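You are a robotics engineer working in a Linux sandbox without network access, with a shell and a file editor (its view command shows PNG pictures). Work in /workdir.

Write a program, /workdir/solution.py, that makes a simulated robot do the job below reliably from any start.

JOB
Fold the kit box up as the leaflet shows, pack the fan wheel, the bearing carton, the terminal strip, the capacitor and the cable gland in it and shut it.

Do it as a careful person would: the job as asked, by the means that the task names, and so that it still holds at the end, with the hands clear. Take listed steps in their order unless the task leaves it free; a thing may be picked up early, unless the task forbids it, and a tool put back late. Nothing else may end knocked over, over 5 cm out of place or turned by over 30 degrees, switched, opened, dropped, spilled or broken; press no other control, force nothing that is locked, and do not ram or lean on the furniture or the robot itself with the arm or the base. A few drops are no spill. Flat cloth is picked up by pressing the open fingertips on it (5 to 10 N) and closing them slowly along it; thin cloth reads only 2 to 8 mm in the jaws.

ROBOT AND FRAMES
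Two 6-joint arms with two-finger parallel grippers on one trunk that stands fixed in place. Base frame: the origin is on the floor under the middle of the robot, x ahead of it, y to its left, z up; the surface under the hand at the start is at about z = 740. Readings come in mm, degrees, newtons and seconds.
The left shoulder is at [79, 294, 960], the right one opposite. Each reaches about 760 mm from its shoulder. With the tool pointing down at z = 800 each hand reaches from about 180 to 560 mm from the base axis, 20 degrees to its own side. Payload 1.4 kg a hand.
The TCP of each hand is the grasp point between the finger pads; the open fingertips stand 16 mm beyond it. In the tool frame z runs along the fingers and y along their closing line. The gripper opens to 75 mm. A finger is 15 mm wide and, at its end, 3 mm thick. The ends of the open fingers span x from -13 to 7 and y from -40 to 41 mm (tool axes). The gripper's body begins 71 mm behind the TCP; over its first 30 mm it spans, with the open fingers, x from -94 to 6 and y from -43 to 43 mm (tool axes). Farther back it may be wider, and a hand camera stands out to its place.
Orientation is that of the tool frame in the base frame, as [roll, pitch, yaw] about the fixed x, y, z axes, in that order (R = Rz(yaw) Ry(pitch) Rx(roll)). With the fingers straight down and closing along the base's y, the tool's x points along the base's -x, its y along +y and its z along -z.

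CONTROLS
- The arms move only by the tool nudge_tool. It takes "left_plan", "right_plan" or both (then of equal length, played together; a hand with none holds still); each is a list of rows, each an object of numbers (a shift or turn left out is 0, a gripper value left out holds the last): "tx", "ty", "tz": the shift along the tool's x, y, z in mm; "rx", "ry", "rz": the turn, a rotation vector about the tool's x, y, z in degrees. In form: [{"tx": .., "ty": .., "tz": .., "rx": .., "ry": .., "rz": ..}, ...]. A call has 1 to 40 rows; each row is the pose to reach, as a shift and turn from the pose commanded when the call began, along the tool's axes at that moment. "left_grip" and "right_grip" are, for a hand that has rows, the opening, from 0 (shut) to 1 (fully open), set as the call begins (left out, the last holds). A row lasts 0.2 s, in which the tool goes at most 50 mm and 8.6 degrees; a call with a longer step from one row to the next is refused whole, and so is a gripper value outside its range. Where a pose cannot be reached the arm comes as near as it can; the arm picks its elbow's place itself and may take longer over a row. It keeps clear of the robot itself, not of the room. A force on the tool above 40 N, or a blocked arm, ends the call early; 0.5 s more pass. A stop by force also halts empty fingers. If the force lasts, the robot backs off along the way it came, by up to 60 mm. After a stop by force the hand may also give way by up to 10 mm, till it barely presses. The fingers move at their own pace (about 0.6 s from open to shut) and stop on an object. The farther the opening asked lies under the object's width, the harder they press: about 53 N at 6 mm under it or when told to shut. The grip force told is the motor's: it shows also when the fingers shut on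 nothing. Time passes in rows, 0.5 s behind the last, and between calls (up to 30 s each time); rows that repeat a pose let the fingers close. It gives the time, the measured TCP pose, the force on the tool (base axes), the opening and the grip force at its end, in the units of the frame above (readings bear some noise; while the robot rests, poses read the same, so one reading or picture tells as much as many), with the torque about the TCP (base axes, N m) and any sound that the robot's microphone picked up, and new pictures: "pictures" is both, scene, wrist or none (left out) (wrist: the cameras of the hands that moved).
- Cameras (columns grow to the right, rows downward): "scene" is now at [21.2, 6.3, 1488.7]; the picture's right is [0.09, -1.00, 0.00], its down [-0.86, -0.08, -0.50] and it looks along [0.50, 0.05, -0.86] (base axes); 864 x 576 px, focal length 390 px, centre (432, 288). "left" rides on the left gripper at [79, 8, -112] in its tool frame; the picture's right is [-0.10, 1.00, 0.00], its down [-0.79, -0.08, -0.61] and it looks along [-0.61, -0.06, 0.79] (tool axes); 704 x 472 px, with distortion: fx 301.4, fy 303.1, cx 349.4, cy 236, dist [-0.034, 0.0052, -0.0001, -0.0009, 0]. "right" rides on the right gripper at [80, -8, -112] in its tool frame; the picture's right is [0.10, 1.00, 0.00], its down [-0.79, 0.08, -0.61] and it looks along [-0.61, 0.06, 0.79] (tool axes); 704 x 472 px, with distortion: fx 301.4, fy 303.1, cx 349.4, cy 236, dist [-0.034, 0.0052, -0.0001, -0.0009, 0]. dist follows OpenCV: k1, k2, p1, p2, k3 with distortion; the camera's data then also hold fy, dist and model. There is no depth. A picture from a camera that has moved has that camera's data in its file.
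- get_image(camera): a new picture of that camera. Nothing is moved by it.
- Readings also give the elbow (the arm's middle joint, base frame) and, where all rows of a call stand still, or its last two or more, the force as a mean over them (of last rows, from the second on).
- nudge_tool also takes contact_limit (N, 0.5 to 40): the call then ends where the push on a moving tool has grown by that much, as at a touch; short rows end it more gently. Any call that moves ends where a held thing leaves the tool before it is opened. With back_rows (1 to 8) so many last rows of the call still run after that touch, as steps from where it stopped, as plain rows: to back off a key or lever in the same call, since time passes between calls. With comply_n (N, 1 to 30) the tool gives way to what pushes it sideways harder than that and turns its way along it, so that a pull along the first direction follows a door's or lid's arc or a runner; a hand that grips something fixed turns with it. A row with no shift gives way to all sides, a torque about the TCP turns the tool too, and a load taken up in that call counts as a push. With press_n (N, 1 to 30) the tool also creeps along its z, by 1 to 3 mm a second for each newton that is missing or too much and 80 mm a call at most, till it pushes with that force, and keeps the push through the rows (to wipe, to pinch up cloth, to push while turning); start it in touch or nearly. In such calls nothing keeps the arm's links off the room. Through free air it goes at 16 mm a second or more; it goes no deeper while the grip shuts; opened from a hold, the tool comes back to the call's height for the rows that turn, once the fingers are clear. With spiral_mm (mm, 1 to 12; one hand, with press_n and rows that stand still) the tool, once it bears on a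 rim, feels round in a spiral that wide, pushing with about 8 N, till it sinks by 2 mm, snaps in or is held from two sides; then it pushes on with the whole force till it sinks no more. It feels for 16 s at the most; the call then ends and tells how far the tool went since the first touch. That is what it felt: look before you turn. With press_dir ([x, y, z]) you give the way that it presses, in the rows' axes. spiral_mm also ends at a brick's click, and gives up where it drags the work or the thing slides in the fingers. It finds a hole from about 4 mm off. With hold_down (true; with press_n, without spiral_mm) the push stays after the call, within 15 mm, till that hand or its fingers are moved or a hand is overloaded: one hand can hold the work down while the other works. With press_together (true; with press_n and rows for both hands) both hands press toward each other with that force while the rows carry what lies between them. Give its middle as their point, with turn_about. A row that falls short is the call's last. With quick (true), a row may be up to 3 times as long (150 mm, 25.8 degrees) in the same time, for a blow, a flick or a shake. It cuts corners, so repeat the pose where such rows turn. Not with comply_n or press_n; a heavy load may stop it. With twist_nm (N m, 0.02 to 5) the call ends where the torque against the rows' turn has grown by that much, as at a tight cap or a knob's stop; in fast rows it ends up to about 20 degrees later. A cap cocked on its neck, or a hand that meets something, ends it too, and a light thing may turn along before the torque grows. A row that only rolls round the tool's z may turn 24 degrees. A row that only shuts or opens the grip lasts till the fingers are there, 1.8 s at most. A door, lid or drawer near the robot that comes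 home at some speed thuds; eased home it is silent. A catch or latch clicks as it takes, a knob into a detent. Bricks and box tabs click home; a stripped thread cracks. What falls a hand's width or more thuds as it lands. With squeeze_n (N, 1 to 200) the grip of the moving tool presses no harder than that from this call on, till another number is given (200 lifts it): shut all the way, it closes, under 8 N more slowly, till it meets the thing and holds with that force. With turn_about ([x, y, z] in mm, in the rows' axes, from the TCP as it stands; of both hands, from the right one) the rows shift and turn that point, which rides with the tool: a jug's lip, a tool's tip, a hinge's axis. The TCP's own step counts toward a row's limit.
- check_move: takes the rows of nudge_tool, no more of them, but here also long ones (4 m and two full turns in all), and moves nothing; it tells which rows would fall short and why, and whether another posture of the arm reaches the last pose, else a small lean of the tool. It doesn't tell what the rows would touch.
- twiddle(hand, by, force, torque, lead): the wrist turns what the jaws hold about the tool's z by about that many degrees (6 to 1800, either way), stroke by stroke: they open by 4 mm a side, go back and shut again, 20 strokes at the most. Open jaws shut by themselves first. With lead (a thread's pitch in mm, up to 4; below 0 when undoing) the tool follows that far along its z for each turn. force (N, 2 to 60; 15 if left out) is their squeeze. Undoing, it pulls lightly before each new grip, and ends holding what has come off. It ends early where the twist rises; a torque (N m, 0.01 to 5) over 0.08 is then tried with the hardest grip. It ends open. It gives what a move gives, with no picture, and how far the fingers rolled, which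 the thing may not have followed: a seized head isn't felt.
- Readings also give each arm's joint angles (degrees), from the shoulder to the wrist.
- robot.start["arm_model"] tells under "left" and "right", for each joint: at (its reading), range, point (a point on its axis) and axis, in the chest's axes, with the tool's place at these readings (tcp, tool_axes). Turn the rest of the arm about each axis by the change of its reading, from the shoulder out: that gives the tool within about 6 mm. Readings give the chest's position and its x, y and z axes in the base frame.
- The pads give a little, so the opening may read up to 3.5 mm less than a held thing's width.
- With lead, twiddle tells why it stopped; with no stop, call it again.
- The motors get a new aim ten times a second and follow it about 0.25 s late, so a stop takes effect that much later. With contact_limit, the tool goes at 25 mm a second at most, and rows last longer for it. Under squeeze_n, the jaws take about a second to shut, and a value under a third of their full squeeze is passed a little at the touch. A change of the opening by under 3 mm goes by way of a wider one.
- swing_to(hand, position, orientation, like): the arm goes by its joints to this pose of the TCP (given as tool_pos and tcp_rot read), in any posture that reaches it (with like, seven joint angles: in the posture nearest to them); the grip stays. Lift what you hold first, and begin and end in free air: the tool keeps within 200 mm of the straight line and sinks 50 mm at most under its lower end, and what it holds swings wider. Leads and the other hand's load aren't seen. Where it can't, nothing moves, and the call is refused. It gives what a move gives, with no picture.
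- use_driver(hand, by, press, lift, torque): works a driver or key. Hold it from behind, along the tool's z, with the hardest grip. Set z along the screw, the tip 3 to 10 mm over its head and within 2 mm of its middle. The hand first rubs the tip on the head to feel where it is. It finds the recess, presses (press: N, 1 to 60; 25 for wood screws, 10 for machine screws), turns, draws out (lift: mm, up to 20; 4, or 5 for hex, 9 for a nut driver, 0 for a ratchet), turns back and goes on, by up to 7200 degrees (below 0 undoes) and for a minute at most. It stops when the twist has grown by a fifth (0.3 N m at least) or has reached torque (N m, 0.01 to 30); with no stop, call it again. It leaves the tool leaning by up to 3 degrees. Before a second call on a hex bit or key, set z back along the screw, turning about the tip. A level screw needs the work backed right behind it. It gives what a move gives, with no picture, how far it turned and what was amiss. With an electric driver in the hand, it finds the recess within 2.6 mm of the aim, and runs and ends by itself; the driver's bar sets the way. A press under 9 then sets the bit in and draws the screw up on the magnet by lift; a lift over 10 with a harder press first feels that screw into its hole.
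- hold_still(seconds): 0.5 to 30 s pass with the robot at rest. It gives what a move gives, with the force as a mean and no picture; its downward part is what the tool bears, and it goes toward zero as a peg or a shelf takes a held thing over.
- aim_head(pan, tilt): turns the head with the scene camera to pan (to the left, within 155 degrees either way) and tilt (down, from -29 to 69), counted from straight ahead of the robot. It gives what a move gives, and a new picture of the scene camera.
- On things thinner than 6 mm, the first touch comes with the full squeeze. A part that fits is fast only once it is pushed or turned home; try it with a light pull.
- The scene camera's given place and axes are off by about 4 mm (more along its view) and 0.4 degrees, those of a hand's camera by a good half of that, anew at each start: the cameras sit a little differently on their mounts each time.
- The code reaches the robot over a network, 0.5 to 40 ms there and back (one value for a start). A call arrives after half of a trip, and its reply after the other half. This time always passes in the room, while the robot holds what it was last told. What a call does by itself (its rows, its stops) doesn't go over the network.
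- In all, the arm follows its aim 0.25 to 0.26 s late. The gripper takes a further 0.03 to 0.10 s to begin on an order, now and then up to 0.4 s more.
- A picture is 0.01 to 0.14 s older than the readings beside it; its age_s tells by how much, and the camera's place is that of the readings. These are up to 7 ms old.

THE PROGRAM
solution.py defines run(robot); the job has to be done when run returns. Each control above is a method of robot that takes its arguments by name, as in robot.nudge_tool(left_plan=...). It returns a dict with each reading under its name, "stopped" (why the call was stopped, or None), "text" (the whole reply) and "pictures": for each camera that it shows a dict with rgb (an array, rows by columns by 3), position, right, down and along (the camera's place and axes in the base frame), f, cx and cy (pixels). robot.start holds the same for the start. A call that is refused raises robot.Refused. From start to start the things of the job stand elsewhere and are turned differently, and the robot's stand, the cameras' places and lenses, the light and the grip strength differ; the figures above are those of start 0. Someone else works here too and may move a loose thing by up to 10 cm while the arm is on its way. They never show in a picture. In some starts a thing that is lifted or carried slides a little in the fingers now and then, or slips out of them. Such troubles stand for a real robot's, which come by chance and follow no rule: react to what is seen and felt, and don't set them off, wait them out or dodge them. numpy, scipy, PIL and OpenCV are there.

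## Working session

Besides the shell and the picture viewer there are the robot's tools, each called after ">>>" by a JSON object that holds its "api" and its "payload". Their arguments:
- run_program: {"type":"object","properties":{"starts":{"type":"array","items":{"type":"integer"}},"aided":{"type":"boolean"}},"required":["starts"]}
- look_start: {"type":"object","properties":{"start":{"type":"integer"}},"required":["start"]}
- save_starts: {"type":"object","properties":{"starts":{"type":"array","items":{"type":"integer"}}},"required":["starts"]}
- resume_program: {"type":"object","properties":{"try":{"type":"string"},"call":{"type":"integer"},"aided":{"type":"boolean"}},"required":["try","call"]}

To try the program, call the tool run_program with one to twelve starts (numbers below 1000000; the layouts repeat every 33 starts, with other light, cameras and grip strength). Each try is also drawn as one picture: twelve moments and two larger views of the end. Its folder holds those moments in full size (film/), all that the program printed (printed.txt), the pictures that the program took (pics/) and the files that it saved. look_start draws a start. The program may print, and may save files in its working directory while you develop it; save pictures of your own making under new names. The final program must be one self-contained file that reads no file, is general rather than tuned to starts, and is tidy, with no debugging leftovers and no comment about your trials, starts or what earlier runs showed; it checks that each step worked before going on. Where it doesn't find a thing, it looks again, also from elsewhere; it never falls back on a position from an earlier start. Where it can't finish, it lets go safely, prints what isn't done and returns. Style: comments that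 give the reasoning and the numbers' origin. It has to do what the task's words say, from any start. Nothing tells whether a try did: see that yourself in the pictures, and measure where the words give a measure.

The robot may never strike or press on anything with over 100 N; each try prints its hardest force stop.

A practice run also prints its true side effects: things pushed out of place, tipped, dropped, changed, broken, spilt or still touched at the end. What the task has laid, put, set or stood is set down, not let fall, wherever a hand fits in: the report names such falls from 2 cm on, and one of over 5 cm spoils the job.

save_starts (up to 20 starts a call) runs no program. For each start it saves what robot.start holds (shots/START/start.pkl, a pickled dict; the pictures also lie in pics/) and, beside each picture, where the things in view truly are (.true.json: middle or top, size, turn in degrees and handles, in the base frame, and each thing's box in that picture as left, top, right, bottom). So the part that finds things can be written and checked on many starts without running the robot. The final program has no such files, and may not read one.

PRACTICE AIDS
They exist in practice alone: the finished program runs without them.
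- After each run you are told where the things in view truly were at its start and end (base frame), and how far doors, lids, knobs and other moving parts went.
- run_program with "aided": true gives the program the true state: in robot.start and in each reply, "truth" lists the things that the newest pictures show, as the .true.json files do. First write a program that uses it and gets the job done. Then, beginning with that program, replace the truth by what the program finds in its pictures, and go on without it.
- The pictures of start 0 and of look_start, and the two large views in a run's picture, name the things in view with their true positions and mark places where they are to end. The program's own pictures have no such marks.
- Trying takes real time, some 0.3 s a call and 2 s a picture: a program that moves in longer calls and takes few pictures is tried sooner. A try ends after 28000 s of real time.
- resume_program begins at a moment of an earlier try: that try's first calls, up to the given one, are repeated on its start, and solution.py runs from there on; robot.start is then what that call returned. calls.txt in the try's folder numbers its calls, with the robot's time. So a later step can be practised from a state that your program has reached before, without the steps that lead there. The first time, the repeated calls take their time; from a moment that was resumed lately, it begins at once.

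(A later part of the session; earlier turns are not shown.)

>>> {"api": "run_program", "payload": {"starts": [121,122,128,101,104,106,110,111,113,100], "aided": true}}

```text
start 121: the program crashed; ended at 0 s after 0 calls; force stops 0; side effects: none; picture: runs/110_start121/film.png
truly, at the start (base frame, mm): kit box middle [357.0, -150.0, 741.0], turned -100.0 degrees; fan wheel middle [432.0, -461.0, 749.0], turned -139.0 degrees; kit box inside top [359.0, -150.0, 743.0], turned -100.0 degrees; bearing carton middle [468.0, 291.0, 748.0], turned -92.0 degrees; terminal strip middle [496.0, 214.0, 751.0], turned -76.0 degrees; capacitor middle [239.0, 185.0, 749.0], turned -16.0 degrees; cable gland middle [335.0, -437.0, 751.0], turned -87.0 degrees; kit box left front ear middle [291.0, -2.0, 741.0], turned to -0.0 degrees (shut 90.0, open 0.0); kit box left side middle [381.0, -18.0, 741.0], turned to 0.0 degrees (shut 90.0, open 0.0); kit box left back ear middle [468.0, -34.0, 741.0], turned to 0.0 degrees (shut 90.0, open 0.0); kit box front wall middle [269.0, -134.0, 741.0], turned to -0.0 degrees (shut 90.0, open 0.0); kit box wall top middle [244.0, -130.0, 741.0], turned to -0.0 degrees (shut 90.0, open 0.0); kit box right front ear middle [243.0, -266.0, 741.0], turned to -0.0 degrees (shut 90.0, open 0.0); kit box inner wall middle [219.0, -125.0, 741.0], turned to -0.0 degrees (shut 90.0, open 0.0); kit box right side middle [333.0, -282.0, 741.0], turned to 0.0 degrees (shut 90.0, open 0.0); kit box back wall middle [445.0, -166.0, 741.0], turned to -0.0 degrees (shut 90.0, open 0.0)
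truly, at the end (base frame, mm): kit box middle [357.0, -150.0, 741.0], turned -100.0 degrees; fan wheel middle [432.0, -461.0, 749.0], turned -139.0 degrees; kit box inside top [359.0, -150.0, 743.0], turned -100.0 degrees; bearing carton middle [468.0, 291.0, 748.0], turned -92.0 degrees; terminal strip middle [496.0, 214.0, 751.0], turned -76.0 degrees; capacitor middle [239.0, 185.0, 749.0], turned -16.0 degrees; cable gland middle [335.0, -437.0, 751.0], turned -87.0 degrees; kit box left front ear middle [291.0, -2.0, 741.0], turned to -0.0 degrees (shut 90.0, open 0.0); kit box left side middle [381.0, -18.0, 741.0], turned to 0.0 degrees (shut 90.0, open 0.0); kit box left back ear middle [468.0, -34.0, 741.0], turned to 0.0 degrees (shut 90.0, open 0.0); kit box front wall middle [269.0, -134.0, 741.0], turned to -0.0 degrees (shut 90.0, open 0.0); kit box wall top middle [244.0, -130.0, 741.0], turned to -0.0 degrees (shut 90.0, open 0.0); kit box right front ear middle [243.0, -266.0, 741.0], turned to -0.0 degrees (shut 90.0, open 0.0); kit box inner wall middle [219.0, -125.0, 741.0], turned to -0.0 degrees (shut 90.0, open 0.0); kit box right side middle [333.0, -282.0, 741.0], turned to 0.0 degrees (shut 90.0, open 0.0); kit box back wall middle [445.0, -166.0, 741.0], turned to -0.0 degrees (shut 90.0, open 0.0)
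truly, parts that move: kit box left front ear turns from 90 (shut) to 0 (open) degrees: -0 at the start, -0 to -0 on the way, -0 at the end; kit box left side turns from 90 (shut) to 0 (open) degrees: 0 at the start, 0 to 0 on the way, 0 at the end; kit box left back ear turns from 90 (shut) to 0 (open) degrees: 0 at the start, 0 to 0 on the way, 0 at the end; kit box front wall turns from 90 (shut) to 0 (open) degrees: -0 at the start, -0 to -0 on the way, -0 at the end; kit box wall top turns from 90 (shut) to 0 (open) degrees: -0 at the start, -0 to -0 on the way, -0 at the end; kit box right front ear turns from 90 (shut) to 0 (open) degrees: -0 at the start, -0 to -0 on the way, -0 at the end; kit box inner wall turns from 90 (shut) to 0 (open) degrees: -0 at the start, -0 to -0 on the way, -0 at the end; kit box right side turns from 90 (shut) to 0 (open) degrees: 0 at the start, 0 to 0 on the way, 0 at the end
Traceback (most recent call last):
  File "solution.py", line 3, in run
    def run(robot): harness.run(robot,film=(),patch=harness.drops)
                    ~~~~~~~~~~~^^^^^^^^^^^^^^^^^^^^^^^^^^^^^^^^^^^
  File "/workdir/dev/harness.py", line 57, in run
    job.rig.robot=None; v=job.view; job.view=None; keep=job.rig.readings.pop('pictures',None); pickle.dump((i,job),open(f'job{spy.n}.pkl','wb')); job.rig.robot=spy; job.view=v
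                                                                                               ~~~~~~~~~~~^^^^^^^^^^^^^^^^^^^^^^^^^^^^^^^^^^^^^^
AttributeError: Can't get local object 'drops.<locals>.sd'

start 122: the program crashed; ended at 0 s after 0 calls; force stops 0; side effects: none; picture: runs/110_start122/film.png
truly, at the start (base frame, mm): kit box middle [440.0, -118.0, 741.0], turned -111.0 degrees; fan wheel middle [702.0, -385.0, 749.0], turned -123.0 degrees; kit box inside top [441.0, -118.0, 743.0], turned -111.0 degrees; bearing carton middle [393.0, 163.0, 748.0], turned 145.0 degrees; terminal strip middle [484.0, 90.0, 751.0], turned 81.0 degrees; capacitor middle [533.0, 191.0, 749.0], turned 174.0 degrees; cable gland middle [404.0, -322.0, 751.0], turned 166.0 degrees; kit box right front ear middle [305.0, -209.0, 741.0], turned to -0.0 degrees (shut 90.0, open 0.0); kit box right side middle [391.0, -243.0, 741.0], turned to 0.0 degrees (shut 90.0, open 0.0); kit box front wall middle [356.0, -85.0, 741.0], turned to -0.0 degrees (shut 90.0, open 0.0); kit box wall top middle [332.0, -76.0, 741.0], turned to -0.0 degrees (shut 90.0, open 0.0); kit box inner wall middle [309.0, -67.0, 741.0], turned to -0.0 degrees (shut 90.0, open 0.0); kit box right back ear middle [474.0, -275.0, 741.0], turned to 0.0 degrees (shut 90.0, open 0.0); kit box back wall middle [523.0, -150.0, 741.0], turned to -0.0 degrees (shut 90.0, open 0.0); kit box right lid wing middle [559.0, -297.0, 741.0], turned to 0.0 degrees (shut 90.0, open 0.0); kit box left front ear middle [403.0, 41.0, 741.0], turned to -0.0 degrees (shut 90.0, open 0.0)
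truly, at the end (base frame, mm): kit box middle [440.0, -118.0, 741.0], turned -111.0 degrees; fan wheel middle [702.0, -385.0, 749.0], turned -123.0 degrees; kit box inside top [441.0, -118.0, 743.0], turned -111.0 degrees; bearing carton middle [393.0, 163.0, 748.0], turned 145.0 degrees; terminal strip middle [484.0, 90.0, 751.0], turned 81.0 degrees; capacitor middle [533.0, 191.0, 749.0], turned 174.0 degrees; cable gland middle [404.0, -322.0, 751.0], turned 166.0 degrees; kit box right front ear middle [305.0, -209.0, 741.0], turned to -0.0 degrees (shut 90.0, open 0.0); kit box right side middle [391.0, -243.0, 741.0], turned to 0.0 degrees (shut 90.0, open 0.0); kit box front wall middle [356.0, -85.0, 741.0], turned to -0.0 degrees (shut 90.0, open 0.0); kit box wall top middle [332.0, -76.0, 741.0], turned to -0.0 degrees (shut 90.0, open 0.0); kit box inner wall middle [309.0, -67.0, 741.0], turned to -0.0 degrees (shut 90.0, open 0.0); kit box right back ear middle [474.0, -275.0, 741.0], turned to 0.0 degrees (shut 90.0, open 0.0); kit box back wall middle [523.0, -150.0, 741.0], turned to -0.0 degrees (shut 90.0, open 0.0); kit box right lid wing middle [559.0, -297.0, 741.0], turned to 0.0 degrees (shut 90.0, open 0.0); kit box left front ear middle [403.0, 41.0, 741.0], turned to -0.0 degrees (shut 90.0, open 0.0)
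truly, parts that move: kit box right front ear turns from 90 (shut) to 0 (open) degrees: -0 at the start, -0 to -0 on the way, -0 at the end; kit box right side turns from 90 (shut) to 0 (open) degrees: 0 at the start, 0 to 0 on the way, 0 at the end; kit box front wall turns from 90 (shut) to 0 (open) degrees: -0 at the start, -0 to -0 on the way, -0 at the end; kit box wall top turns from 90 (shut) to 0 (open) degrees: -0 at the start, -0 to -0 on the way, -0 at the end; kit box inner wall turns from 90 (shut) to 0 (open) degrees: -0 at the start, -0 to -0 on the way, -0 at the end; kit box right back ear turns from 90 (shut) to 0 (open) degrees: 0 at the start, 0 to 0 on the way, 0 at the end; kit box back wall turns from 90 (shut) to 0 (open) degrees: -0 at the start, -0 to -0 on the way, -0 at the end; kit box right lid wing turns from 90 (shut) to 0 (open) degrees: 0 at the start, 0 to 0 on the way, 0 at the end
Traceback (most recent call last):
  File "solution.py", line 3, in run
    def run(robot): harness.run(robot,film=(),patch=harness.drops)
                    ~~~~~~~~~~~^^^^^^^^^^^^^^^^^^^^^^^^^^^^^^^^^^^
  File "/workdir/dev/harness.py", line 57, in run
    job.rig.robot=None; v=job.view; job.view=None; keep=job.rig.readings.pop('pictures',None); pickle.dump((i,job),open(f'job{spy.n}.pkl','wb')); job.rig.robot=spy; job.view=v
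                                                                                               ~~~~~~~~~~~^^^^^^^^^^^^^^^^^^^^^^^^^^^^^^^^^^^^^^
AttributeError: Can't get local object 'drops.<locals>.sd'

start 128: the program crashed; ended at 0 s after 0 calls; force stops 0; side effects: none; picture: runs/110_start128/film.png
truly, at the start (base frame, mm): kit box middle [472.0, 4.0, 741.0], turned -67.0 degrees; fan wheel middle [605.0, -213.0, 749.0], turned -41.0 degrees; kit box inside top [473.0, 5.0, 743.0], turned -67.0 degrees; bearing carton middle [563.0, 271.0, 748.0], turned -74.0 degrees; terminal strip middle [450.0, 233.0, 751.0], turned 74.0 degrees; capacitor middle [635.0, 277.0, 749.0], turned -20.0 degrees; cable gland middle [582.0, -288.0, 751.0], turned -49.0 degrees; kit box right front ear middle [439.0, -155.0, 741.0], turned to -0.0 degrees (shut 90.0, open 0.0)
truly, at the end (base frame, mm): kit box middle [472.0, 4.0, 741.0], turned -67.0 degrees; fan wheel middle [605.0, -213.0, 749.0], turned -41.0 degrees; kit box inside top [473.0, 5.0, 743.0], turned -67.0 degrees; bearing carton middle [563.0, 271.0, 748.0], turned -74.0 degrees; terminal strip middle [450.0, 233.0, 751.0], turned 74.0 degrees; capacitor middle [635.0, 277.0, 749.0], turned -20.0 degrees; cable gland middle [582.0, -288.0, 751.0], turned -49.0 degrees; kit box right front ear middle [439.0, -155.0, 741.0], turned to -0.0 degrees (shut 90.0, open 0.0)
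truly, parts that move: kit box right front ear turns from 90 (shut) to 0 (open) degrees: -0 at the start, -0 to -0 on the way, -0 at the end
Traceback (most recent call last):
  File "solution.py", line 3, in run
    def run(robot): harness.run(robot,film=(),patch=harness.drops)
                    ~~~~~~~~~~~^^^^^^^^^^^^^^^^^^^^^^^^^^^^^^^^^^^
  File "/workdir/dev/harness.py", line 57, in run
    job.rig.robot=None; v=job.view; job.view=None; keep=job.rig.readings.pop('pictures',None); pickle.dump((i,job),open(f'job{spy.n}.pkl','wb')); job.rig.robot=spy; job.view=v
                                                                                               ~~~~~~~~~~~^^^^^^^^^^^^^^^^^^^^^^^^^^^^^^^^^^^^^^
AttributeError: Can't get local object 'drops.<locals>.sd'

start 101: the program crashed; ended at 0 s after 0 calls; force stops 0; side effects: none; picture: runs/110_start101/film.png
truly, at the start (base frame, mm): kit box middle [417.0, -13.0, 741.0], turned -98.0 degrees; fan wheel middle [566.0, -423.0, 749.0], turned -169.0 degrees; kit box inside top [418.0, -13.0, 743.0], turned -98.0 degrees; bearing carton middle [265.0, 294.0, 748.0], turned 178.0 degrees; terminal strip middle [558.0, 206.0, 751.0], turned -131.0 degrees; capacitor middle [339.0, 214.0, 749.0], turned 88.0 degrees; cable gland middle [454.0, -399.0, 751.0], turned 80.0 degrees; kit box left front ear middle [344.0, 132.0, 741.0], turned to -0.0 degrees (shut 90.0, open 0.0); kit box right side middle [398.0, -146.0, 741.0], turned to 0.0 degrees (shut 90.0, open 0.0); kit box right front ear middle [307.0, -133.0, 741.0], turned to -0.0 degrees (shut 90.0, open 0.0); kit box wall top middle [303.0, 3.0, 741.0], turned to -0.0 degrees (shut 90.0, open 0.0); kit box inner wall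 middle [277.0, 6.0, 741.0], turned to -0.0 degrees (shut 90.0, open 0.0); kit box left side middle [435.0, 120.0, 741.0], turned to 0.0 degrees (shut 90.0, open 0.0); kit box front wall middle [328.0, -1.0, 741.0], turned to -0.0 degrees (shut 90.0, open 0.0); kit box right back ear middle [486.0, -158.0, 741.0], turned to 0.0 degrees (shut 90.0, open 0.0); kit box back wall middle [505.0, -25.0, 741.0], turned to -0.0 degrees (shut 90.0, open 0.0)
truly, at the end (base frame, mm): kit box middle [417.0, -13.0, 741.0], turned -98.0 degrees; fan wheel middle [566.0, -423.0, 749.0], turned -169.0 degrees; kit box inside top [418.0, -13.0, 743.0], turned -98.0 degrees; bearing carton middle [265.0, 294.0, 748.0], turned 178.0 degrees; terminal strip middle [558.0, 206.0, 751.0], turned -131.0 degrees; capacitor middle [339.0, 214.0, 749.0], turned 88.0 degrees; cable gland middle [454.0, -399.0, 751.0], turned 80.0 degrees; kit box left front ear middle [344.0, 132.0, 741.0], turned to -0.0 degrees (shut 90.0, open 0.0); kit box right side middle [398.0, -146.0, 741.0], turned to 0.0 degrees (shut 90.0, open 0.0); kit box right front ear middle [307.0, -133.0, 741.0], turned to -0.0 degrees (shut 90.0, open 0.0); kit box wall top middle [303.0, 3.0, 741.0], turned to -0.0 degrees (shut 90.0, open 0.0); kit box inner wall middle [277.0, 6.0, 741.0], turned to -0.0 degrees (shut 90.0, open 0.0); kit box left side middle [435.0, 120.0, 741.0], turned to 0.0 degrees (shut 90.0, open 0.0); kit box front wall middle [328.0, -1.0, 741.0], turned to -0.0 degrees (shut 90.0, open 0.0); kit box right back ear middle [486.0, -158.0, 741.0], turned to 0.0 degrees (shut 90.0, open 0.0); kit box back wall middle [505.0, -25.0, 741.0], turned to -0.0 degrees (shut 90.0, open 0.0)
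truly, parts that move: kit box left front ear turns from 90 (shut) to 0 (open) degrees: -0 at the start, -0 to -0 on the way, -0 at the end; kit box right side turns from 90 (shut) to 0 (open) degrees: 0 at the start, 0 to 0 on the way, 0 at the end; kit box right front ear turns from 90 (shut) to 0 (open) degrees: -0 at the start, -0 to -0 on the way, -0 at the end; kit box wall top turns from 90 (shut) to 0 (open) degrees: -0 at the start, -0 to -0 on the way, -0 at the end; kit box inner wall turns from 90 (shut) to 0 (open) degrees: -0 at the start, -0 to -0 on the way, -0 at the end; kit box left side turns from 90 (shut) to 0 (open) degrees: 0 at the start, 0 to 0 on the way, 0 at the end; kit box front wall turns from 90 (shut) to 0 (open) degrees: -0 at the start, -0 to -0 on the way, -0 at the end; kit box right back ear turns from 90 (shut) to 0 (open) degrees: 0 at the start, 0 to 0 on the way, 0 at the end
Traceback (most recent call last):
  File "solution.py", line 3, in run
    def run(robot): harness.run(robot,film=(),patch=harness.drops)
                    ~~~~~~~~~~~^^^^^^^^^^^^^^^^^^^^^^^^^^^^^^^^^^^
  File "/workdir/dev/harness.py", line 57, in run
    job.rig.robot=None; v=job.view; job.view=None; keep=job.rig.readings.pop('pictures',None); pickle.dump((i,job),open(f'job{spy.n}.pkl','wb')); job.rig.robot=spy; job.view=v
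                                                                                               ~~~~~~~~~~~^^^^^^^^^^^^^^^^^^^^^^^^^^^^^^^^^^^^^^
AttributeError: Can't get local object 'drops.<locals>.sd'

start 104: the program crashed; ended at 0 s after 0 calls; force stops 0; side effects: none; picture: runs/110_start104/film.png
truly, at the start (base frame, mm): kit box middle [424.0, 21.0, 741.0], turned -115.0 degrees; fan wheel middle [511.0, -241.0, 749.0], turned 62.0 degrees; kit box inside top [426.0, 20.0, 743.0], turned -115.0 degrees; bearing carton middle [326.0, 275.0, 748.0], turned 101.0 degrees; terminal strip middle [557.0, 233.0, 751.0], turned 14.0 degrees; capacitor middle [518.0, 321.0, 749.0], turned -107.0 degrees; cable gland middle [332.0, -219.0, 751.0], turned -165.0 degrees; kit box right back ear middle [447.0, -138.0, 741.0], turned to 0.0 degrees (shut 90.0, open 0.0); kit box right side middle [367.0, -101.0, 741.0], turned to 0.0 degrees (shut 90.0, open 0.0); kit box right lid wing middle [531.0, -166.0, 741.0], turned to 0.0 degrees (shut 90.0, open 0.0); kit box right front ear middle [284.0, -62.0, 741.0], turned to -0.0 degrees (shut 90.0, open 0.0); kit box left front ear middle [398.0, 181.0, 741.0], turned to -0.0 degrees (shut 90.0, open 0.0)
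truly, at the end (base frame, mm): kit box middle [424.0, 21.0, 741.0], turned -115.0 degrees; fan wheel middle [511.0, -241.0, 749.0], turned 62.0 degrees; kit box inside top [426.0, 20.0, 743.0], turned -115.0 degrees; bearing carton middle [326.0, 275.0, 748.0], turned 101.0 degrees; terminal strip middle [557.0, 233.0, 751.0], turned 14.0 degrees; capacitor middle [518.0, 321.0, 749.0], turned -107.0 degrees; cable gland middle [332.0, -219.0, 751.0], turned -165.0 degrees; kit box right back ear middle [447.0, -138.0, 741.0], turned to 0.0 degrees (shut 90.0, open 0.0); kit box right side middle [367.0, -101.0, 741.0], turned to 0.0 degrees (shut 90.0, open 0.0); kit box right lid wing middle [531.0, -166.0, 741.0], turned to 0.0 degrees (shut 90.0, open 0.0); kit box right front ear middle [284.0, -62.0, 741.0], turned to -0.0 degrees (shut 90.0, open 0.0); kit box left front ear middle [398.0, 181.0, 741.0], turned to -0.0 degrees (shut 90.0, open 0.0)
truly, parts that move: kit box right back ear turns from 90 (shut) to 0 (open) degrees: 0 at the start, 0 to 0 on the way, 0 at the end; kit box right side turns from 90 (shut) to 0 (open) degrees: 0 at the start, 0 to 0 on the way, 0 at the end; kit box right lid wing turns from 90 (shut) to 0 (open) degrees: 0 at the start, 0 to 0 on the way, 0 at the end; kit box right front ear turns from 90 (shut) to 0 (open) degrees: -0 at the start, -0 to -0 on the way, -0 at the end; kit box left front ear turns from 90 (shut) to 0 (open) degrees: -0 at the start, -0 to -0 on the way, -0 at the end
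Traceback (most recent call last):
  File "solution.py", line 3, in run
    def run(robot): harness.run(robot,film=(),patch=harness.drops)
                    ~~~~~~~~~~~^^^^^^^^^^^^^^^^^^^^^^^^^^^^^^^^^^^
  File "/workdir/dev/harness.py", line 57, in run
    job.rig.robot=None; v=job.view; job.view=None; keep=job.rig.readings.pop('pictures',None); pickle.dump((i,job),open(f'job{spy.n}.pkl','wb')); job.rig.robot=spy; job.view=v
                                                                                               ~~~~~~~~~~~^^^^^^^^^^^^^^^^^^^^^^^^^^^^^^^^^^^^^^
AttributeError: Can't get local object 'drops.<locals>.sd'

start 106: the program crashed; ended at 0 s after 0 calls; force stops 0; side effects: none; picture: runs/110_start106/film.png
truly, at the start (base frame, mm): kit box middle [449.0, -110.0, 741.0], turned -124.0 degrees; fan wheel middle [506.0, -415.0, 749.0], turned 134.0 degrees; kit box inside top [451.0, -111.0, 743.0], turned -124.0 degrees; bearing carton middle [517.0, 160.0, 748.0], turned 131.0 degrees; terminal strip middle [448.0, 161.0, 751.0], turned -68.0 degrees; capacitor middle [310.0, 118.0, 749.0], turned -125.0 degrees; cable gland middle [361.0, -310.0, 751.0], turned -87.0 degrees; kit box right front ear middle [298.0, -170.0, 741.0], turned to -0.0 degrees (shut 90.0, open 0.0); kit box right side middle [374.0, -222.0, 741.0], turned to 0.0 degrees (shut 90.0, open 0.0); kit box wall top middle [354.0, -46.0, 741.0], turned to -0.0 degrees (shut 90.0, open 0.0); kit box front wall middle [375.0, -60.0, 741.0], turned to -0.0 degrees (shut 90.0, open 0.0); kit box inner wall middle [333.0, -32.0, 741.0], turned to -0.0 degrees (shut 90.0, open 0.0); kit box right back ear middle [448.0, -271.0, 741.0], turned to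 0.0 degrees (shut 90.0, open 0.0); kit box back wall middle [523.0, -160.0, 741.0], turned to -0.0 degrees (shut 90.0, open 0.0); kit box left front ear middle [448.0, 52.0, 741.0], turned to -0.0 degrees (shut 90.0, open 0.0); kit box right lid wing middle [526.0, -311.0, 741.0], turned to 0.0 degrees (shut 90.0, open 0.0)
truly, at the end (base frame, mm): kit box middle [449.0, -110.0, 741.0], turned -124.0 degrees; fan wheel middle [506.0, -415.0, 749.0], turned 134.0 degrees; kit box inside top [451.0, -111.0, 743.0], turned -124.0 degrees; bearing carton middle [517.0, 160.0, 748.0], turned 131.0 degrees; terminal strip middle [448.0, 161.0, 751.0], turned -68.0 degrees; capacitor middle [310.0, 118.0, 749.0], turned -125.0 degrees; cable gland middle [361.0, -310.0, 751.0], turned -87.0 degrees; kit box right front ear middle [298.0, -170.0, 741.0], turned to -0.0 degrees (shut 90.0, open 0.0); kit box right side middle [374.0, -222.0, 741.0], turned to 0.0 degrees (shut 90.0, open 0.0); kit box wall top middle [354.0, -46.0, 741.0], turned to -0.0 degrees (shut 90.0, open 0.0); kit box front wall middle [375.0, -60.0, 741.0], turned to -0.0 degrees (shut 90.0, open 0.0); kit box inner wall middle [333.0, -32.0, 741.0], turned to -0.0 degrees (shut 90.0, open 0.0); kit box right back ear middle [448.0, -271.0, 741.0], turned to 0.0 degrees (shut 90.0, open 0.0); kit box back wall middle [523.0, -160.0, 741.0], turned to -0.0 degrees (shut 90.0, open 0.0); kit box left front ear middle [448.0, 52.0, 741.0], turned to -0.0 degrees (shut 90.0, open 0.0); kit box right lid wing middle [526.0, -311.0, 741.0], turned to 0.0 degrees (shut 90.0, open 0.0)
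truly, parts that move: kit box right front ear turns from 90 (shut) to 0 (open) degrees: -0 at the start, -0 to -0 on the way, -0 at the end; kit box right side turns from 90 (shut) to 0 (open) degrees: 0 at the start, 0 to 0 on the way, 0 at the end; kit box wall top turns from 90 (shut) to 0 (open) degrees: -0 at the start, -0 to -0 on the way, -0 at the end; kit box front wall turns from 90 (shut) to 0 (open) degrees: -0 at the start, -0 to -0 on the way, -0 at the end; kit box inner wall turns from 90 (shut) to 0 (open) degrees: -0 at the start, -0 to -0 on the way, -0 at the end; kit box right back ear turns from 90 (shut) to 0 (open) degrees: 0 at the start, 0 to 0 on the way, 0 at the end; kit box back wall turns from 90 (shut) to 0 (open) degrees: -0 at the start, -0 to -0 on the way, -0 at the end; kit box left front ear turns from 90 (shut) to 0 (open) degrees: -0 at the start, -0 to -0 on the way, -0 at the end
Traceback (most recent call last):
  File "solution.py", line 3, in run
    def run(robot): harness.run(robot,film=(),patch=harness.drops)
                    ~~~~~~~~~~~^^^^^^^^^^^^^^^^^^^^^^^^^^^^^^^^^^^
  File "/workdir/dev/harness.py", line 57, in run
    job.rig.robot=None; v=job.view; job.view=None; keep=job.rig.readings.pop('pictures',None); pickle.dump((i,job),open(f'job{spy.n}.pkl','wb')); job.rig.robot=spy; job.view=v
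                                                                                               ~~~~~~~~~~~^^^^^^^^^^^^^^^^^^^^^^^^^^^^^^^^^^^^^^
AttributeError: Can't get local object 'drops.<locals>.sd'

start 110: the program crashed; ended at 0 s after 0 calls; force stops 0; side effects: none; picture: runs/110_start110/film.png
truly, at the start (base frame, mm): kit box middle [427.0, -129.0, 741.0], turned -97.0 degrees; fan wheel middle [402.0, -492.0, 749.0], turned -90.0 degrees; kit box inside top [429.0, -129.0, 743.0], turned -97.0 degrees; bearing carton middle [503.0, 77.0, 748.0], turned -101.0 degrees; terminal strip middle [388.0, 200.0, 751.0], turned 112.0 degrees; capacitor middle [483.0, 223.0, 749.0], turned -146.0 degrees; cable gland middle [486.0, -327.0, 751.0], turned 80.0 degrees; kit box right front ear middle [320.0, -251.0, 741.0], turned to -0.0 degrees (shut 90.0, open 0.0); kit box right side middle [411.0, -262.0, 741.0], turned to 0.0 degrees (shut 90.0, open 0.0); kit box right back ear middle [499.0, -272.0, 741.0], turned to 0.0 degrees (shut 90.0, open 0.0)
truly, at the end (base frame, mm): kit box middle [427.0, -129.0, 741.0], turned -97.0 degrees; fan wheel middle [402.0, -492.0, 749.0], turned -90.0 degrees; kit box inside top [429.0, -129.0, 743.0], turned -97.0 degrees; bearing carton middle [503.0, 77.0, 748.0], turned -101.0 degrees; terminal strip middle [388.0, 200.0, 751.0], turned 112.0 degrees; capacitor middle [483.0, 223.0, 749.0], turned -146.0 degrees; cable gland middle [486.0, -327.0, 751.0], turned 80.0 degrees; kit box right front ear middle [320.0, -251.0, 741.0], turned to -0.0 degrees (shut 90.0, open 0.0); kit box right side middle [411.0, -262.0, 741.0], turned to 0.0 degrees (shut 90.0, open 0.0); kit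 box right back ear middle [499.0, -272.0, 741.0], turned to 0.0 degrees (shut 90.0, open 0.0)
truly, parts that move: kit box right front ear turns from 90 (shut) to 0 (open) degrees: -0 at the start, -0 to -0 on the way, -0 at the end; kit box right side turns from 90 (shut) to 0 (open) degrees: 0 at the start, 0 to 0 on the way, 0 at the end; kit box right back ear turns from 90 (shut) to 0 (open) degrees: 0 at the start, 0 to 0 on the way, 0 at the end
Traceback (most recent call last):
  File "solution.py", line 3, in run
    def run(robot): harness.run(robot,film=(),patch=harness.drops)
                    ~~~~~~~~~~~^^^^^^^^^^^^^^^^^^^^^^^^^^^^^^^^^^^
  File "/workdir/dev/harness.py", line 57, in run
    job.rig.robot=None; v=job.view; job.view=None; keep=job.rig.readings.pop('pictures',None); pickle.dump((i,job),open(f'job{spy.n}.pkl','wb')); job.rig.robot=spy; job.view=v
                                                                                               ~~~~~~~~~~~^^^^^^^^^^^^^^^^^^^^^^^^^^^^^^^^^^^^^^
AttributeError: Can't get local object 'drops.<locals>.sd'

start 111: the program crashed; ended at 0 s after 0 calls; force stops 0; side effects: none; picture: runs/110_start111/film.png
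truly, at the start (base frame, mm): kit box middle [377.0, 65.0, 741.0], turned -107.0 degrees; fan wheel middle [668.0, -273.0, 749.0], turned 172.0 degrees; kit box inside top [379.0, 64.0, 743.0], turned -107.0 degrees; bearing carton middle [360.0, 442.0, 748.0], turned -48.0 degrees; terminal strip middle [542.0, 392.0, 751.0], turned -131.0 degrees; capacitor middle [323.0, 344.0, 749.0], turned 151.0 degrees; cable gland middle [385.0, -179.0, 751.0], turned -70.0 degrees; kit box right front ear middle [250.0, -36.0, 741.0], turned to -0.0 degrees (shut 90.0, open 0.0); kit box left front ear middle [329.0, 220.0, 741.0], turned to -0.0 degrees (shut 90.0, open 0.0); kit box right side middle [338.0, -63.0, 741.0], turned to 0.0 degrees (shut 90.0, open 0.0); kit box left side middle [417.0, 193.0, 741.0], turned to 0.0 degrees (shut 90.0, open 0.0); kit box front wall middle [292.0, 91.0, 741.0], turned to -0.0 degrees (shut 90.0, open 0.0); kit box wall top middle [267.0, 99.0, 741.0], turned to -0.0 degrees (shut 90.0, open 0.0); kit box inner wall middle [243.0, 106.0, 741.0], turned to -0.0 degrees (shut 90.0, open 0.0); kit box right back ear middle [422.0, -89.0, 741.0], turned to 0.0 degrees (shut 90.0, open 0.0); kit box left back ear middle [501.0, 167.0, 741.0], turned to 0.0 degrees (shut 90.0, open 0.0)
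truly, at the end (base frame, mm): kit box middle [377.0, 65.0, 741.0], turned -107.0 degrees; fan wheel middle [668.0, -273.0, 749.0], turned 172.0 degrees; kit box inside top [379.0, 64.0, 743.0], turned -107.0 degrees; bearing carton middle [360.0, 442.0, 748.0], turned -48.0 degrees; terminal strip middle [542.0, 392.0, 751.0], turned -131.0 degrees; capacitor middle [323.0, 344.0, 749.0], turned 151.0 degrees; cable gland middle [385.0, -179.0, 751.0], turned -70.0 degrees; kit box right front ear middle [250.0, -36.0, 741.0], turned to -0.0 degrees (shut 90.0, open 0.0); kit box left front ear middle [329.0, 220.0, 741.0], turned to -0.0 degrees (shut 90.0, open 0.0); kit box right side middle [338.0, -63.0, 741.0], turned to 0.0 degrees (shut 90.0, open 0.0); kit box left side middle [417.0, 193.0, 741.0], turned to 0.0 degrees (shut 90.0, open 0.0); kit box front wall middle [292.0, 91.0, 741.0], turned to -0.0 degrees (shut 90.0, open 0.0); kit box wall top middle [267.0, 99.0, 741.0], turned to -0.0 degrees (shut 90.0, open 0.0); kit box inner wall middle [243.0, 106.0, 741.0], turned to -0.0 degrees (shut 90.0, open 0.0); kit box right back ear middle [422.0, -89.0, 741.0], turned to 0.0 degrees (shut 90.0, open 0.0); kit box left back ear middle [501.0, 167.0, 741.0], turned to 0.0 degrees (shut 90.0, open 0.0)
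truly, parts that move: kit box right front ear turns from 90 (shut) to 0 (open) degrees: -0 at the start, -0 to -0 on the way, -0 at the end; kit box left front ear turns from 90 (shut) to 0 (open) degrees: -0 at the start, -0 to -0 on the way, -0 at the end; kit box right side turns from 90 (shut) to 0 (open) degrees: 0 at the start, 0 to 0 on the way, 0 at the end; kit box left side turns from 90 (shut) to 0 (open) degrees: 0 at the start, 0 to 0 on the way, 0 at the end; kit box front wall turns from 90 (shut) to 0 (open) degrees: -0 at the start, -0 to -0 on the way, -0 at the end; kit box wall top turns from 90 (shut) to 0 (open) degrees: -0 at the start, -0 to -0 on the way, -0 at the end; kit box inner wall turns from 90 (shut) to 0 (open) degrees: -0 at the start, -0 to -0 on the way, -0 at the end; kit box right back ear turns from 90 (shut) to 0 (open) degrees: 0 at the start, 0 to 0 on the way, 0 at the end
Traceback (most recent call last):
  File "solution.py", line 3, in run
    def run(robot): harness.run(robot,film=(),patch=harness.drops)
                    ~~~~~~~~~~~^^^^^^^^^^^^^^^^^^^^^^^^^^^^^^^^^^^
  File "/workdir/dev/harness.py", line 57, in run
    job.rig.robot=None; v=job.view; job.view=None; keep=job.rig.readings.pop('pictures',None); pickle.dump((i,job),open(f'job{spy.n}.pkl','wb')); job.rig.robot=spy; job.view=v
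                                                                                               ~~~~~~~~~~~^^^^^^^^^^^^^^^^^^^^^^^^^^^^^^^^^^^^^^
AttributeError: Can't get local object 'drops.<locals>.sd'

start 113: the program crashed; ended at 0 s after 0 calls; force stops 0; side effects: none; picture: runs/110_start113/film.png
truly, at the start (base frame, mm): kit box middle [474.0, -85.0, 741.0], turned -100.0 degrees; fan wheel middle [483.0, -288.0, 749.0], turned -132.0 degrees; kit box inside top [476.0, -85.0, 743.0], turned -100.0 degrees; bearing carton middle [343.0, 202.0, 748.0], turned 124.0 degrees; terminal strip middle [350.0, 107.0, 751.0], turned -145.0 degrees; capacitor middle [450.0, 258.0, 749.0], turned -174.0 degrees; cable gland middle [505.0, -375.0, 751.0], turned -154.0 degrees; kit box right front ear middle [360.0, -201.0, 741.0], turned to -0.0 degrees (shut 90.0, open 0.0); kit box left front ear middle [407.0, 63.0, 741.0], turned to -0.0 degrees (shut 90.0, open 0.0); kit box right side middle [450.0, -217.0, 741.0], turned to 0.0 degrees (shut 90.0, open 0.0); kit box wall top middle [361.0, -65.0, 741.0], turned to -0.0 degrees (shut 90.0, open 0.0); kit box front wall middle [386.0, -69.0, 741.0], turned to -0.0 degrees (shut 90.0, open 0.0); kit box inner wall middle [336.0, -60.0, 741.0], turned to -0.0 degrees (shut 90.0, open 0.0); kit box left side middle [498.0, 47.0, 741.0], turned to 0.0 degrees (shut 90.0, open 0.0); kit box right back ear middle [537.0, -233.0, 741.0], turned to 0.0 degrees (shut 90.0, open 0.0); kit box back wall middle [562.0, -101.0, 741.0], turned to -0.0 degrees (shut 90.0, open 0.0)
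truly, at the end (base frame, mm): kit box middle [474.0, -85.0, 741.0], turned -100.0 degrees; fan wheel middle [483.0, -288.0, 749.0], turned -132.0 degrees; kit box inside top [476.0, -85.0, 743.0], turned -100.0 degrees; bearing carton middle [343.0, 202.0, 748.0], turned 124.0 degrees; terminal strip middle [350.0, 107.0, 751.0], turned -145.0 degrees; capacitor middle [450.0, 258.0, 749.0], turned -174.0 degrees; cable gland middle [505.0, -375.0, 751.0], turned -154.0 degrees; kit box right front ear middle [360.0, -201.0, 741.0], turned to -0.0 degrees (shut 90.0, open 0.0); kit box left front ear middle [407.0, 63.0, 741.0], turned to -0.0 degrees (shut 90.0, open 0.0); kit box right side middle [450.0, -217.0, 741.0], turned to 0.0 degrees (shut 90.0, open 0.0); kit box wall top middle [361.0, -65.0, 741.0], turned to -0.0 degrees (shut 90.0, open 0.0); kit box front wall middle [386.0, -69.0, 741.0], turned to -0.0 degrees (shut 90.0, open 0.0); kit box inner wall middle [336.0, -60.0, 741.0], turned to -0.0 degrees (shut 90.0, open 0.0); kit box left side middle [498.0, 47.0, 741.0], turned to 0.0 degrees (shut 90.0, open 0.0); kit box right back ear middle [537.0, -233.0, 741.0], turned to 0.0 degrees (shut 90.0, open 0.0); kit box back wall middle [562.0, -101.0, 741.0], turned to -0.0 degrees (shut 90.0, open 0.0)
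truly, parts that move: kit box right front ear turns from 90 (shut) to 0 (open) degrees: -0 at the start, -0 to -0 on the way, -0 at the end; kit box left front ear turns from 90 (shut) to 0 (open) degrees: -0 at the start, -0 to -0 on the way, -0 at the end; kit box right side turns from 90 (shut) to 0 (open) degrees: 0 at the start, 0 to 0 on the way, 0 at the end; kit box wall top turns from 90 (shut) to 0 (open) degrees: -0 at the start, -0 to -0 on the way, -0 at the end; kit box front wall turns from 90 (shut) to 0 (open) degrees: -0 at the start, -0 to -0 on the way, -0 at the end; kit box inner wall turns from 90 (shut) to 0 (open) degrees: -0 at the start, -0 to -0 on the way, -0 at the end; kit box left side turns from 90 (shut) to 0 (open) degrees: 0 at the start, 0 to 0 on the way, 0 at the end; kit box right back ear turns from 90 (shut) to 0 (open) degrees: 0 at the start, 0 to 0 on the way, 0 at the end
Traceback (most recent call last):
  File "solution.py", line 3, in run
    def run(robot): harness.run(robot,film=(),patch=harness.drops)
                    ~~~~~~~~~~~^^^^^^^^^^^^^^^^^^^^^^^^^^^^^^^^^^^
  File "/workdir/dev/harness.py", line 57, in run
    job.rig.robot=None; v=job.view; job.view=None; keep=job.rig.readings.pop('pictures',None); pickle.dump((i,job),open(f'job{spy.n}.pkl','wb')); job.rig.robot=spy; job.view=v
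                                                                                               ~~~~~~~~~~~^^^^^^^^^^^^^^^^^^^^^^^^^^^^^^^^^^^^^^
AttributeError: Can't get local object 'drops.<locals>.sd'

start 100: the program crashed; ended at 0 s after 0 calls; force stops 0; side effects: none; picture: runs/110_start100/film.png
truly, at the start (base frame, mm): kit box middle [454.0, -58.0, 741.0], turned -62.0 degrees; fan wheel middle [640.0, -358.0, 749.0], turned 173.0 degrees; kit box inside top [456.0, -57.0, 743.0], turned -62.0 degrees; bearing carton middle [328.0, 128.0, 748.0], turned -137.0 degrees; terminal strip middle [386.0, 213.0, 751.0], turned 110.0 degrees; capacitor middle [548.0, 252.0, 749.0], turned 87.0 degrees; cable gland middle [318.0, -344.0, 751.0], turned 95.0 degrees; kit box inner wall middle [331.0, -125.0, 741.0], turned to -0.0 degrees (shut 90.0, open 0.0); kit box wall top middle [353.0, -113.0, 741.0], turned to -0.0 degrees (shut 90.0, open 0.0); kit box front wall middle [376.0, -100.0, 741.0], turned to -0.0 degrees (shut 90.0, open 0.0); kit box right front ear middle [437.0, -220.0, 741.0], turned to -0.0 degrees (shut 90.0, open 0.0); kit box right side middle [518.0, -176.0, 741.0], turned to 0.0 degrees (shut 90.0, open 0.0); kit box left front ear middle [310.0, 16.0, 741.0], turned to -0.0 degrees (shut 90.0, open 0.0); kit box left side middle [391.0, 60.0, 741.0], turned to 0.0 degrees (shut 90.0, open 0.0); kit box back wall middle [533.0, -16.0, 741.0], turned to -0.0 degrees (shut 90.0, open 0.0); kit box right back ear middle [596.0, -134.0, 741.0], turned to 0.0 degrees (shut 90.0, open 0.0)
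truly, at the end (base frame, mm): kit box middle [454.0, -58.0, 741.0], turned -62.0 degrees; fan wheel middle [640.0, -358.0, 749.0], turned 173.0 degrees; kit box inside top [456.0, -57.0, 743.0], turned -62.0 degrees; bearing carton middle [328.0, 128.0, 748.0], turned -137.0 degrees; terminal strip middle [386.0, 213.0, 751.0], turned 110.0 degrees; capacitor middle [548.0, 252.0, 749.0], turned 87.0 degrees; cable gland middle [318.0, -344.0, 751.0], turned 95.0 degrees; kit box inner wall middle [331.0, -125.0, 741.0], turned to -0.0 degrees (shut 90.0, open 0.0); kit box wall top middle [353.0, -113.0, 741.0], turned to -0.0 degrees (shut 90.0, open 0.0); kit box front wall middle [376.0, -100.0, 741.0], turned to -0.0 degrees (shut 90.0, open 0.0); kit box right front ear middle [437.0, -220.0, 741.0], turned to -0.0 degrees (shut 90.0, open 0.0); kit box right side middle [518.0, -176.0, 741.0], turned to 0.0 degrees (shut 90.0, open 0.0); kit box left front ear middle [310.0, 16.0, 741.0], turned to -0.0 degrees (shut 90.0, open 0.0); kit box left side middle [391.0, 60.0, 741.0], turned to 0.0 degrees (shut 90.0, open 0.0); kit box back wall middle [533.0, -16.0, 741.0], turned to -0.0 degrees (shut 90.0, open 0.0); kit box right back ear middle [596.0, -134.0, 741.0], turned to 0.0 degrees (shut 90.0, open 0.0)
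truly, parts that move: kit box inner wall turns from 90 (shut) to 0 (open) degrees: -0 at the start, -0 to -0 on the way, -0 at the end; kit box wall top turns from 90 (shut) to 0 (open) degrees: -0 at the start, -0 to -0 on the way, -0 at the end; kit box front wall turns from 90 (shut) to 0 (open) degrees: -0 at the start, -0 to -0 on the way, -0 at the end; kit box right front ear turns from 90 (shut) to 0 (open) degrees: -0 at the start, -0 to -0 on the way, -0 at the end; kit box right side turns from 90 (shut) to 0 (open) degrees: 0 at the start, 0 to 0 on the way, 0 at the end; kit box left front ear turns from 90 (shut) to 0 (open) degrees: -0 at the start, -0 to -0 on the way, -0 at the end; kit box left side turns from 90 (shut) to 0 (open) degrees: 0 at the start, 0 to 0 on the way, 0 at the end; kit box back wall turns from 90 (shut) to 0 (open) degrees: -0 at the start, -0 to -0 on the way, -0 at the end
Traceback (most recent call last):
  File "solution.py", line 3, in run
    def run(robot): harness.run(robot,film=(),patch=harness.drops)
                    ~~~~~~~~~~~^^^^^^^^^^^^^^^^^^^^^^^^^^^^^^^^^^^
  File "/workdir/dev/harness.py", line 57, in run
    job.rig.robot=None; v=job.view; job.view=None; keep=job.rig.readings.pop('pictures',None); pickle.dump((i,job),open(f'job{spy.n}.pkl','wb')); job.rig.robot=spy; job.view=v
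                                                                                               ~~~~~~~~~~~^^^^^^^^^^^^^^^^^^^^^^^^^^^^^^^^^^^^^^
AttributeError: Can't get local object 'drops.<locals>.sd'
```

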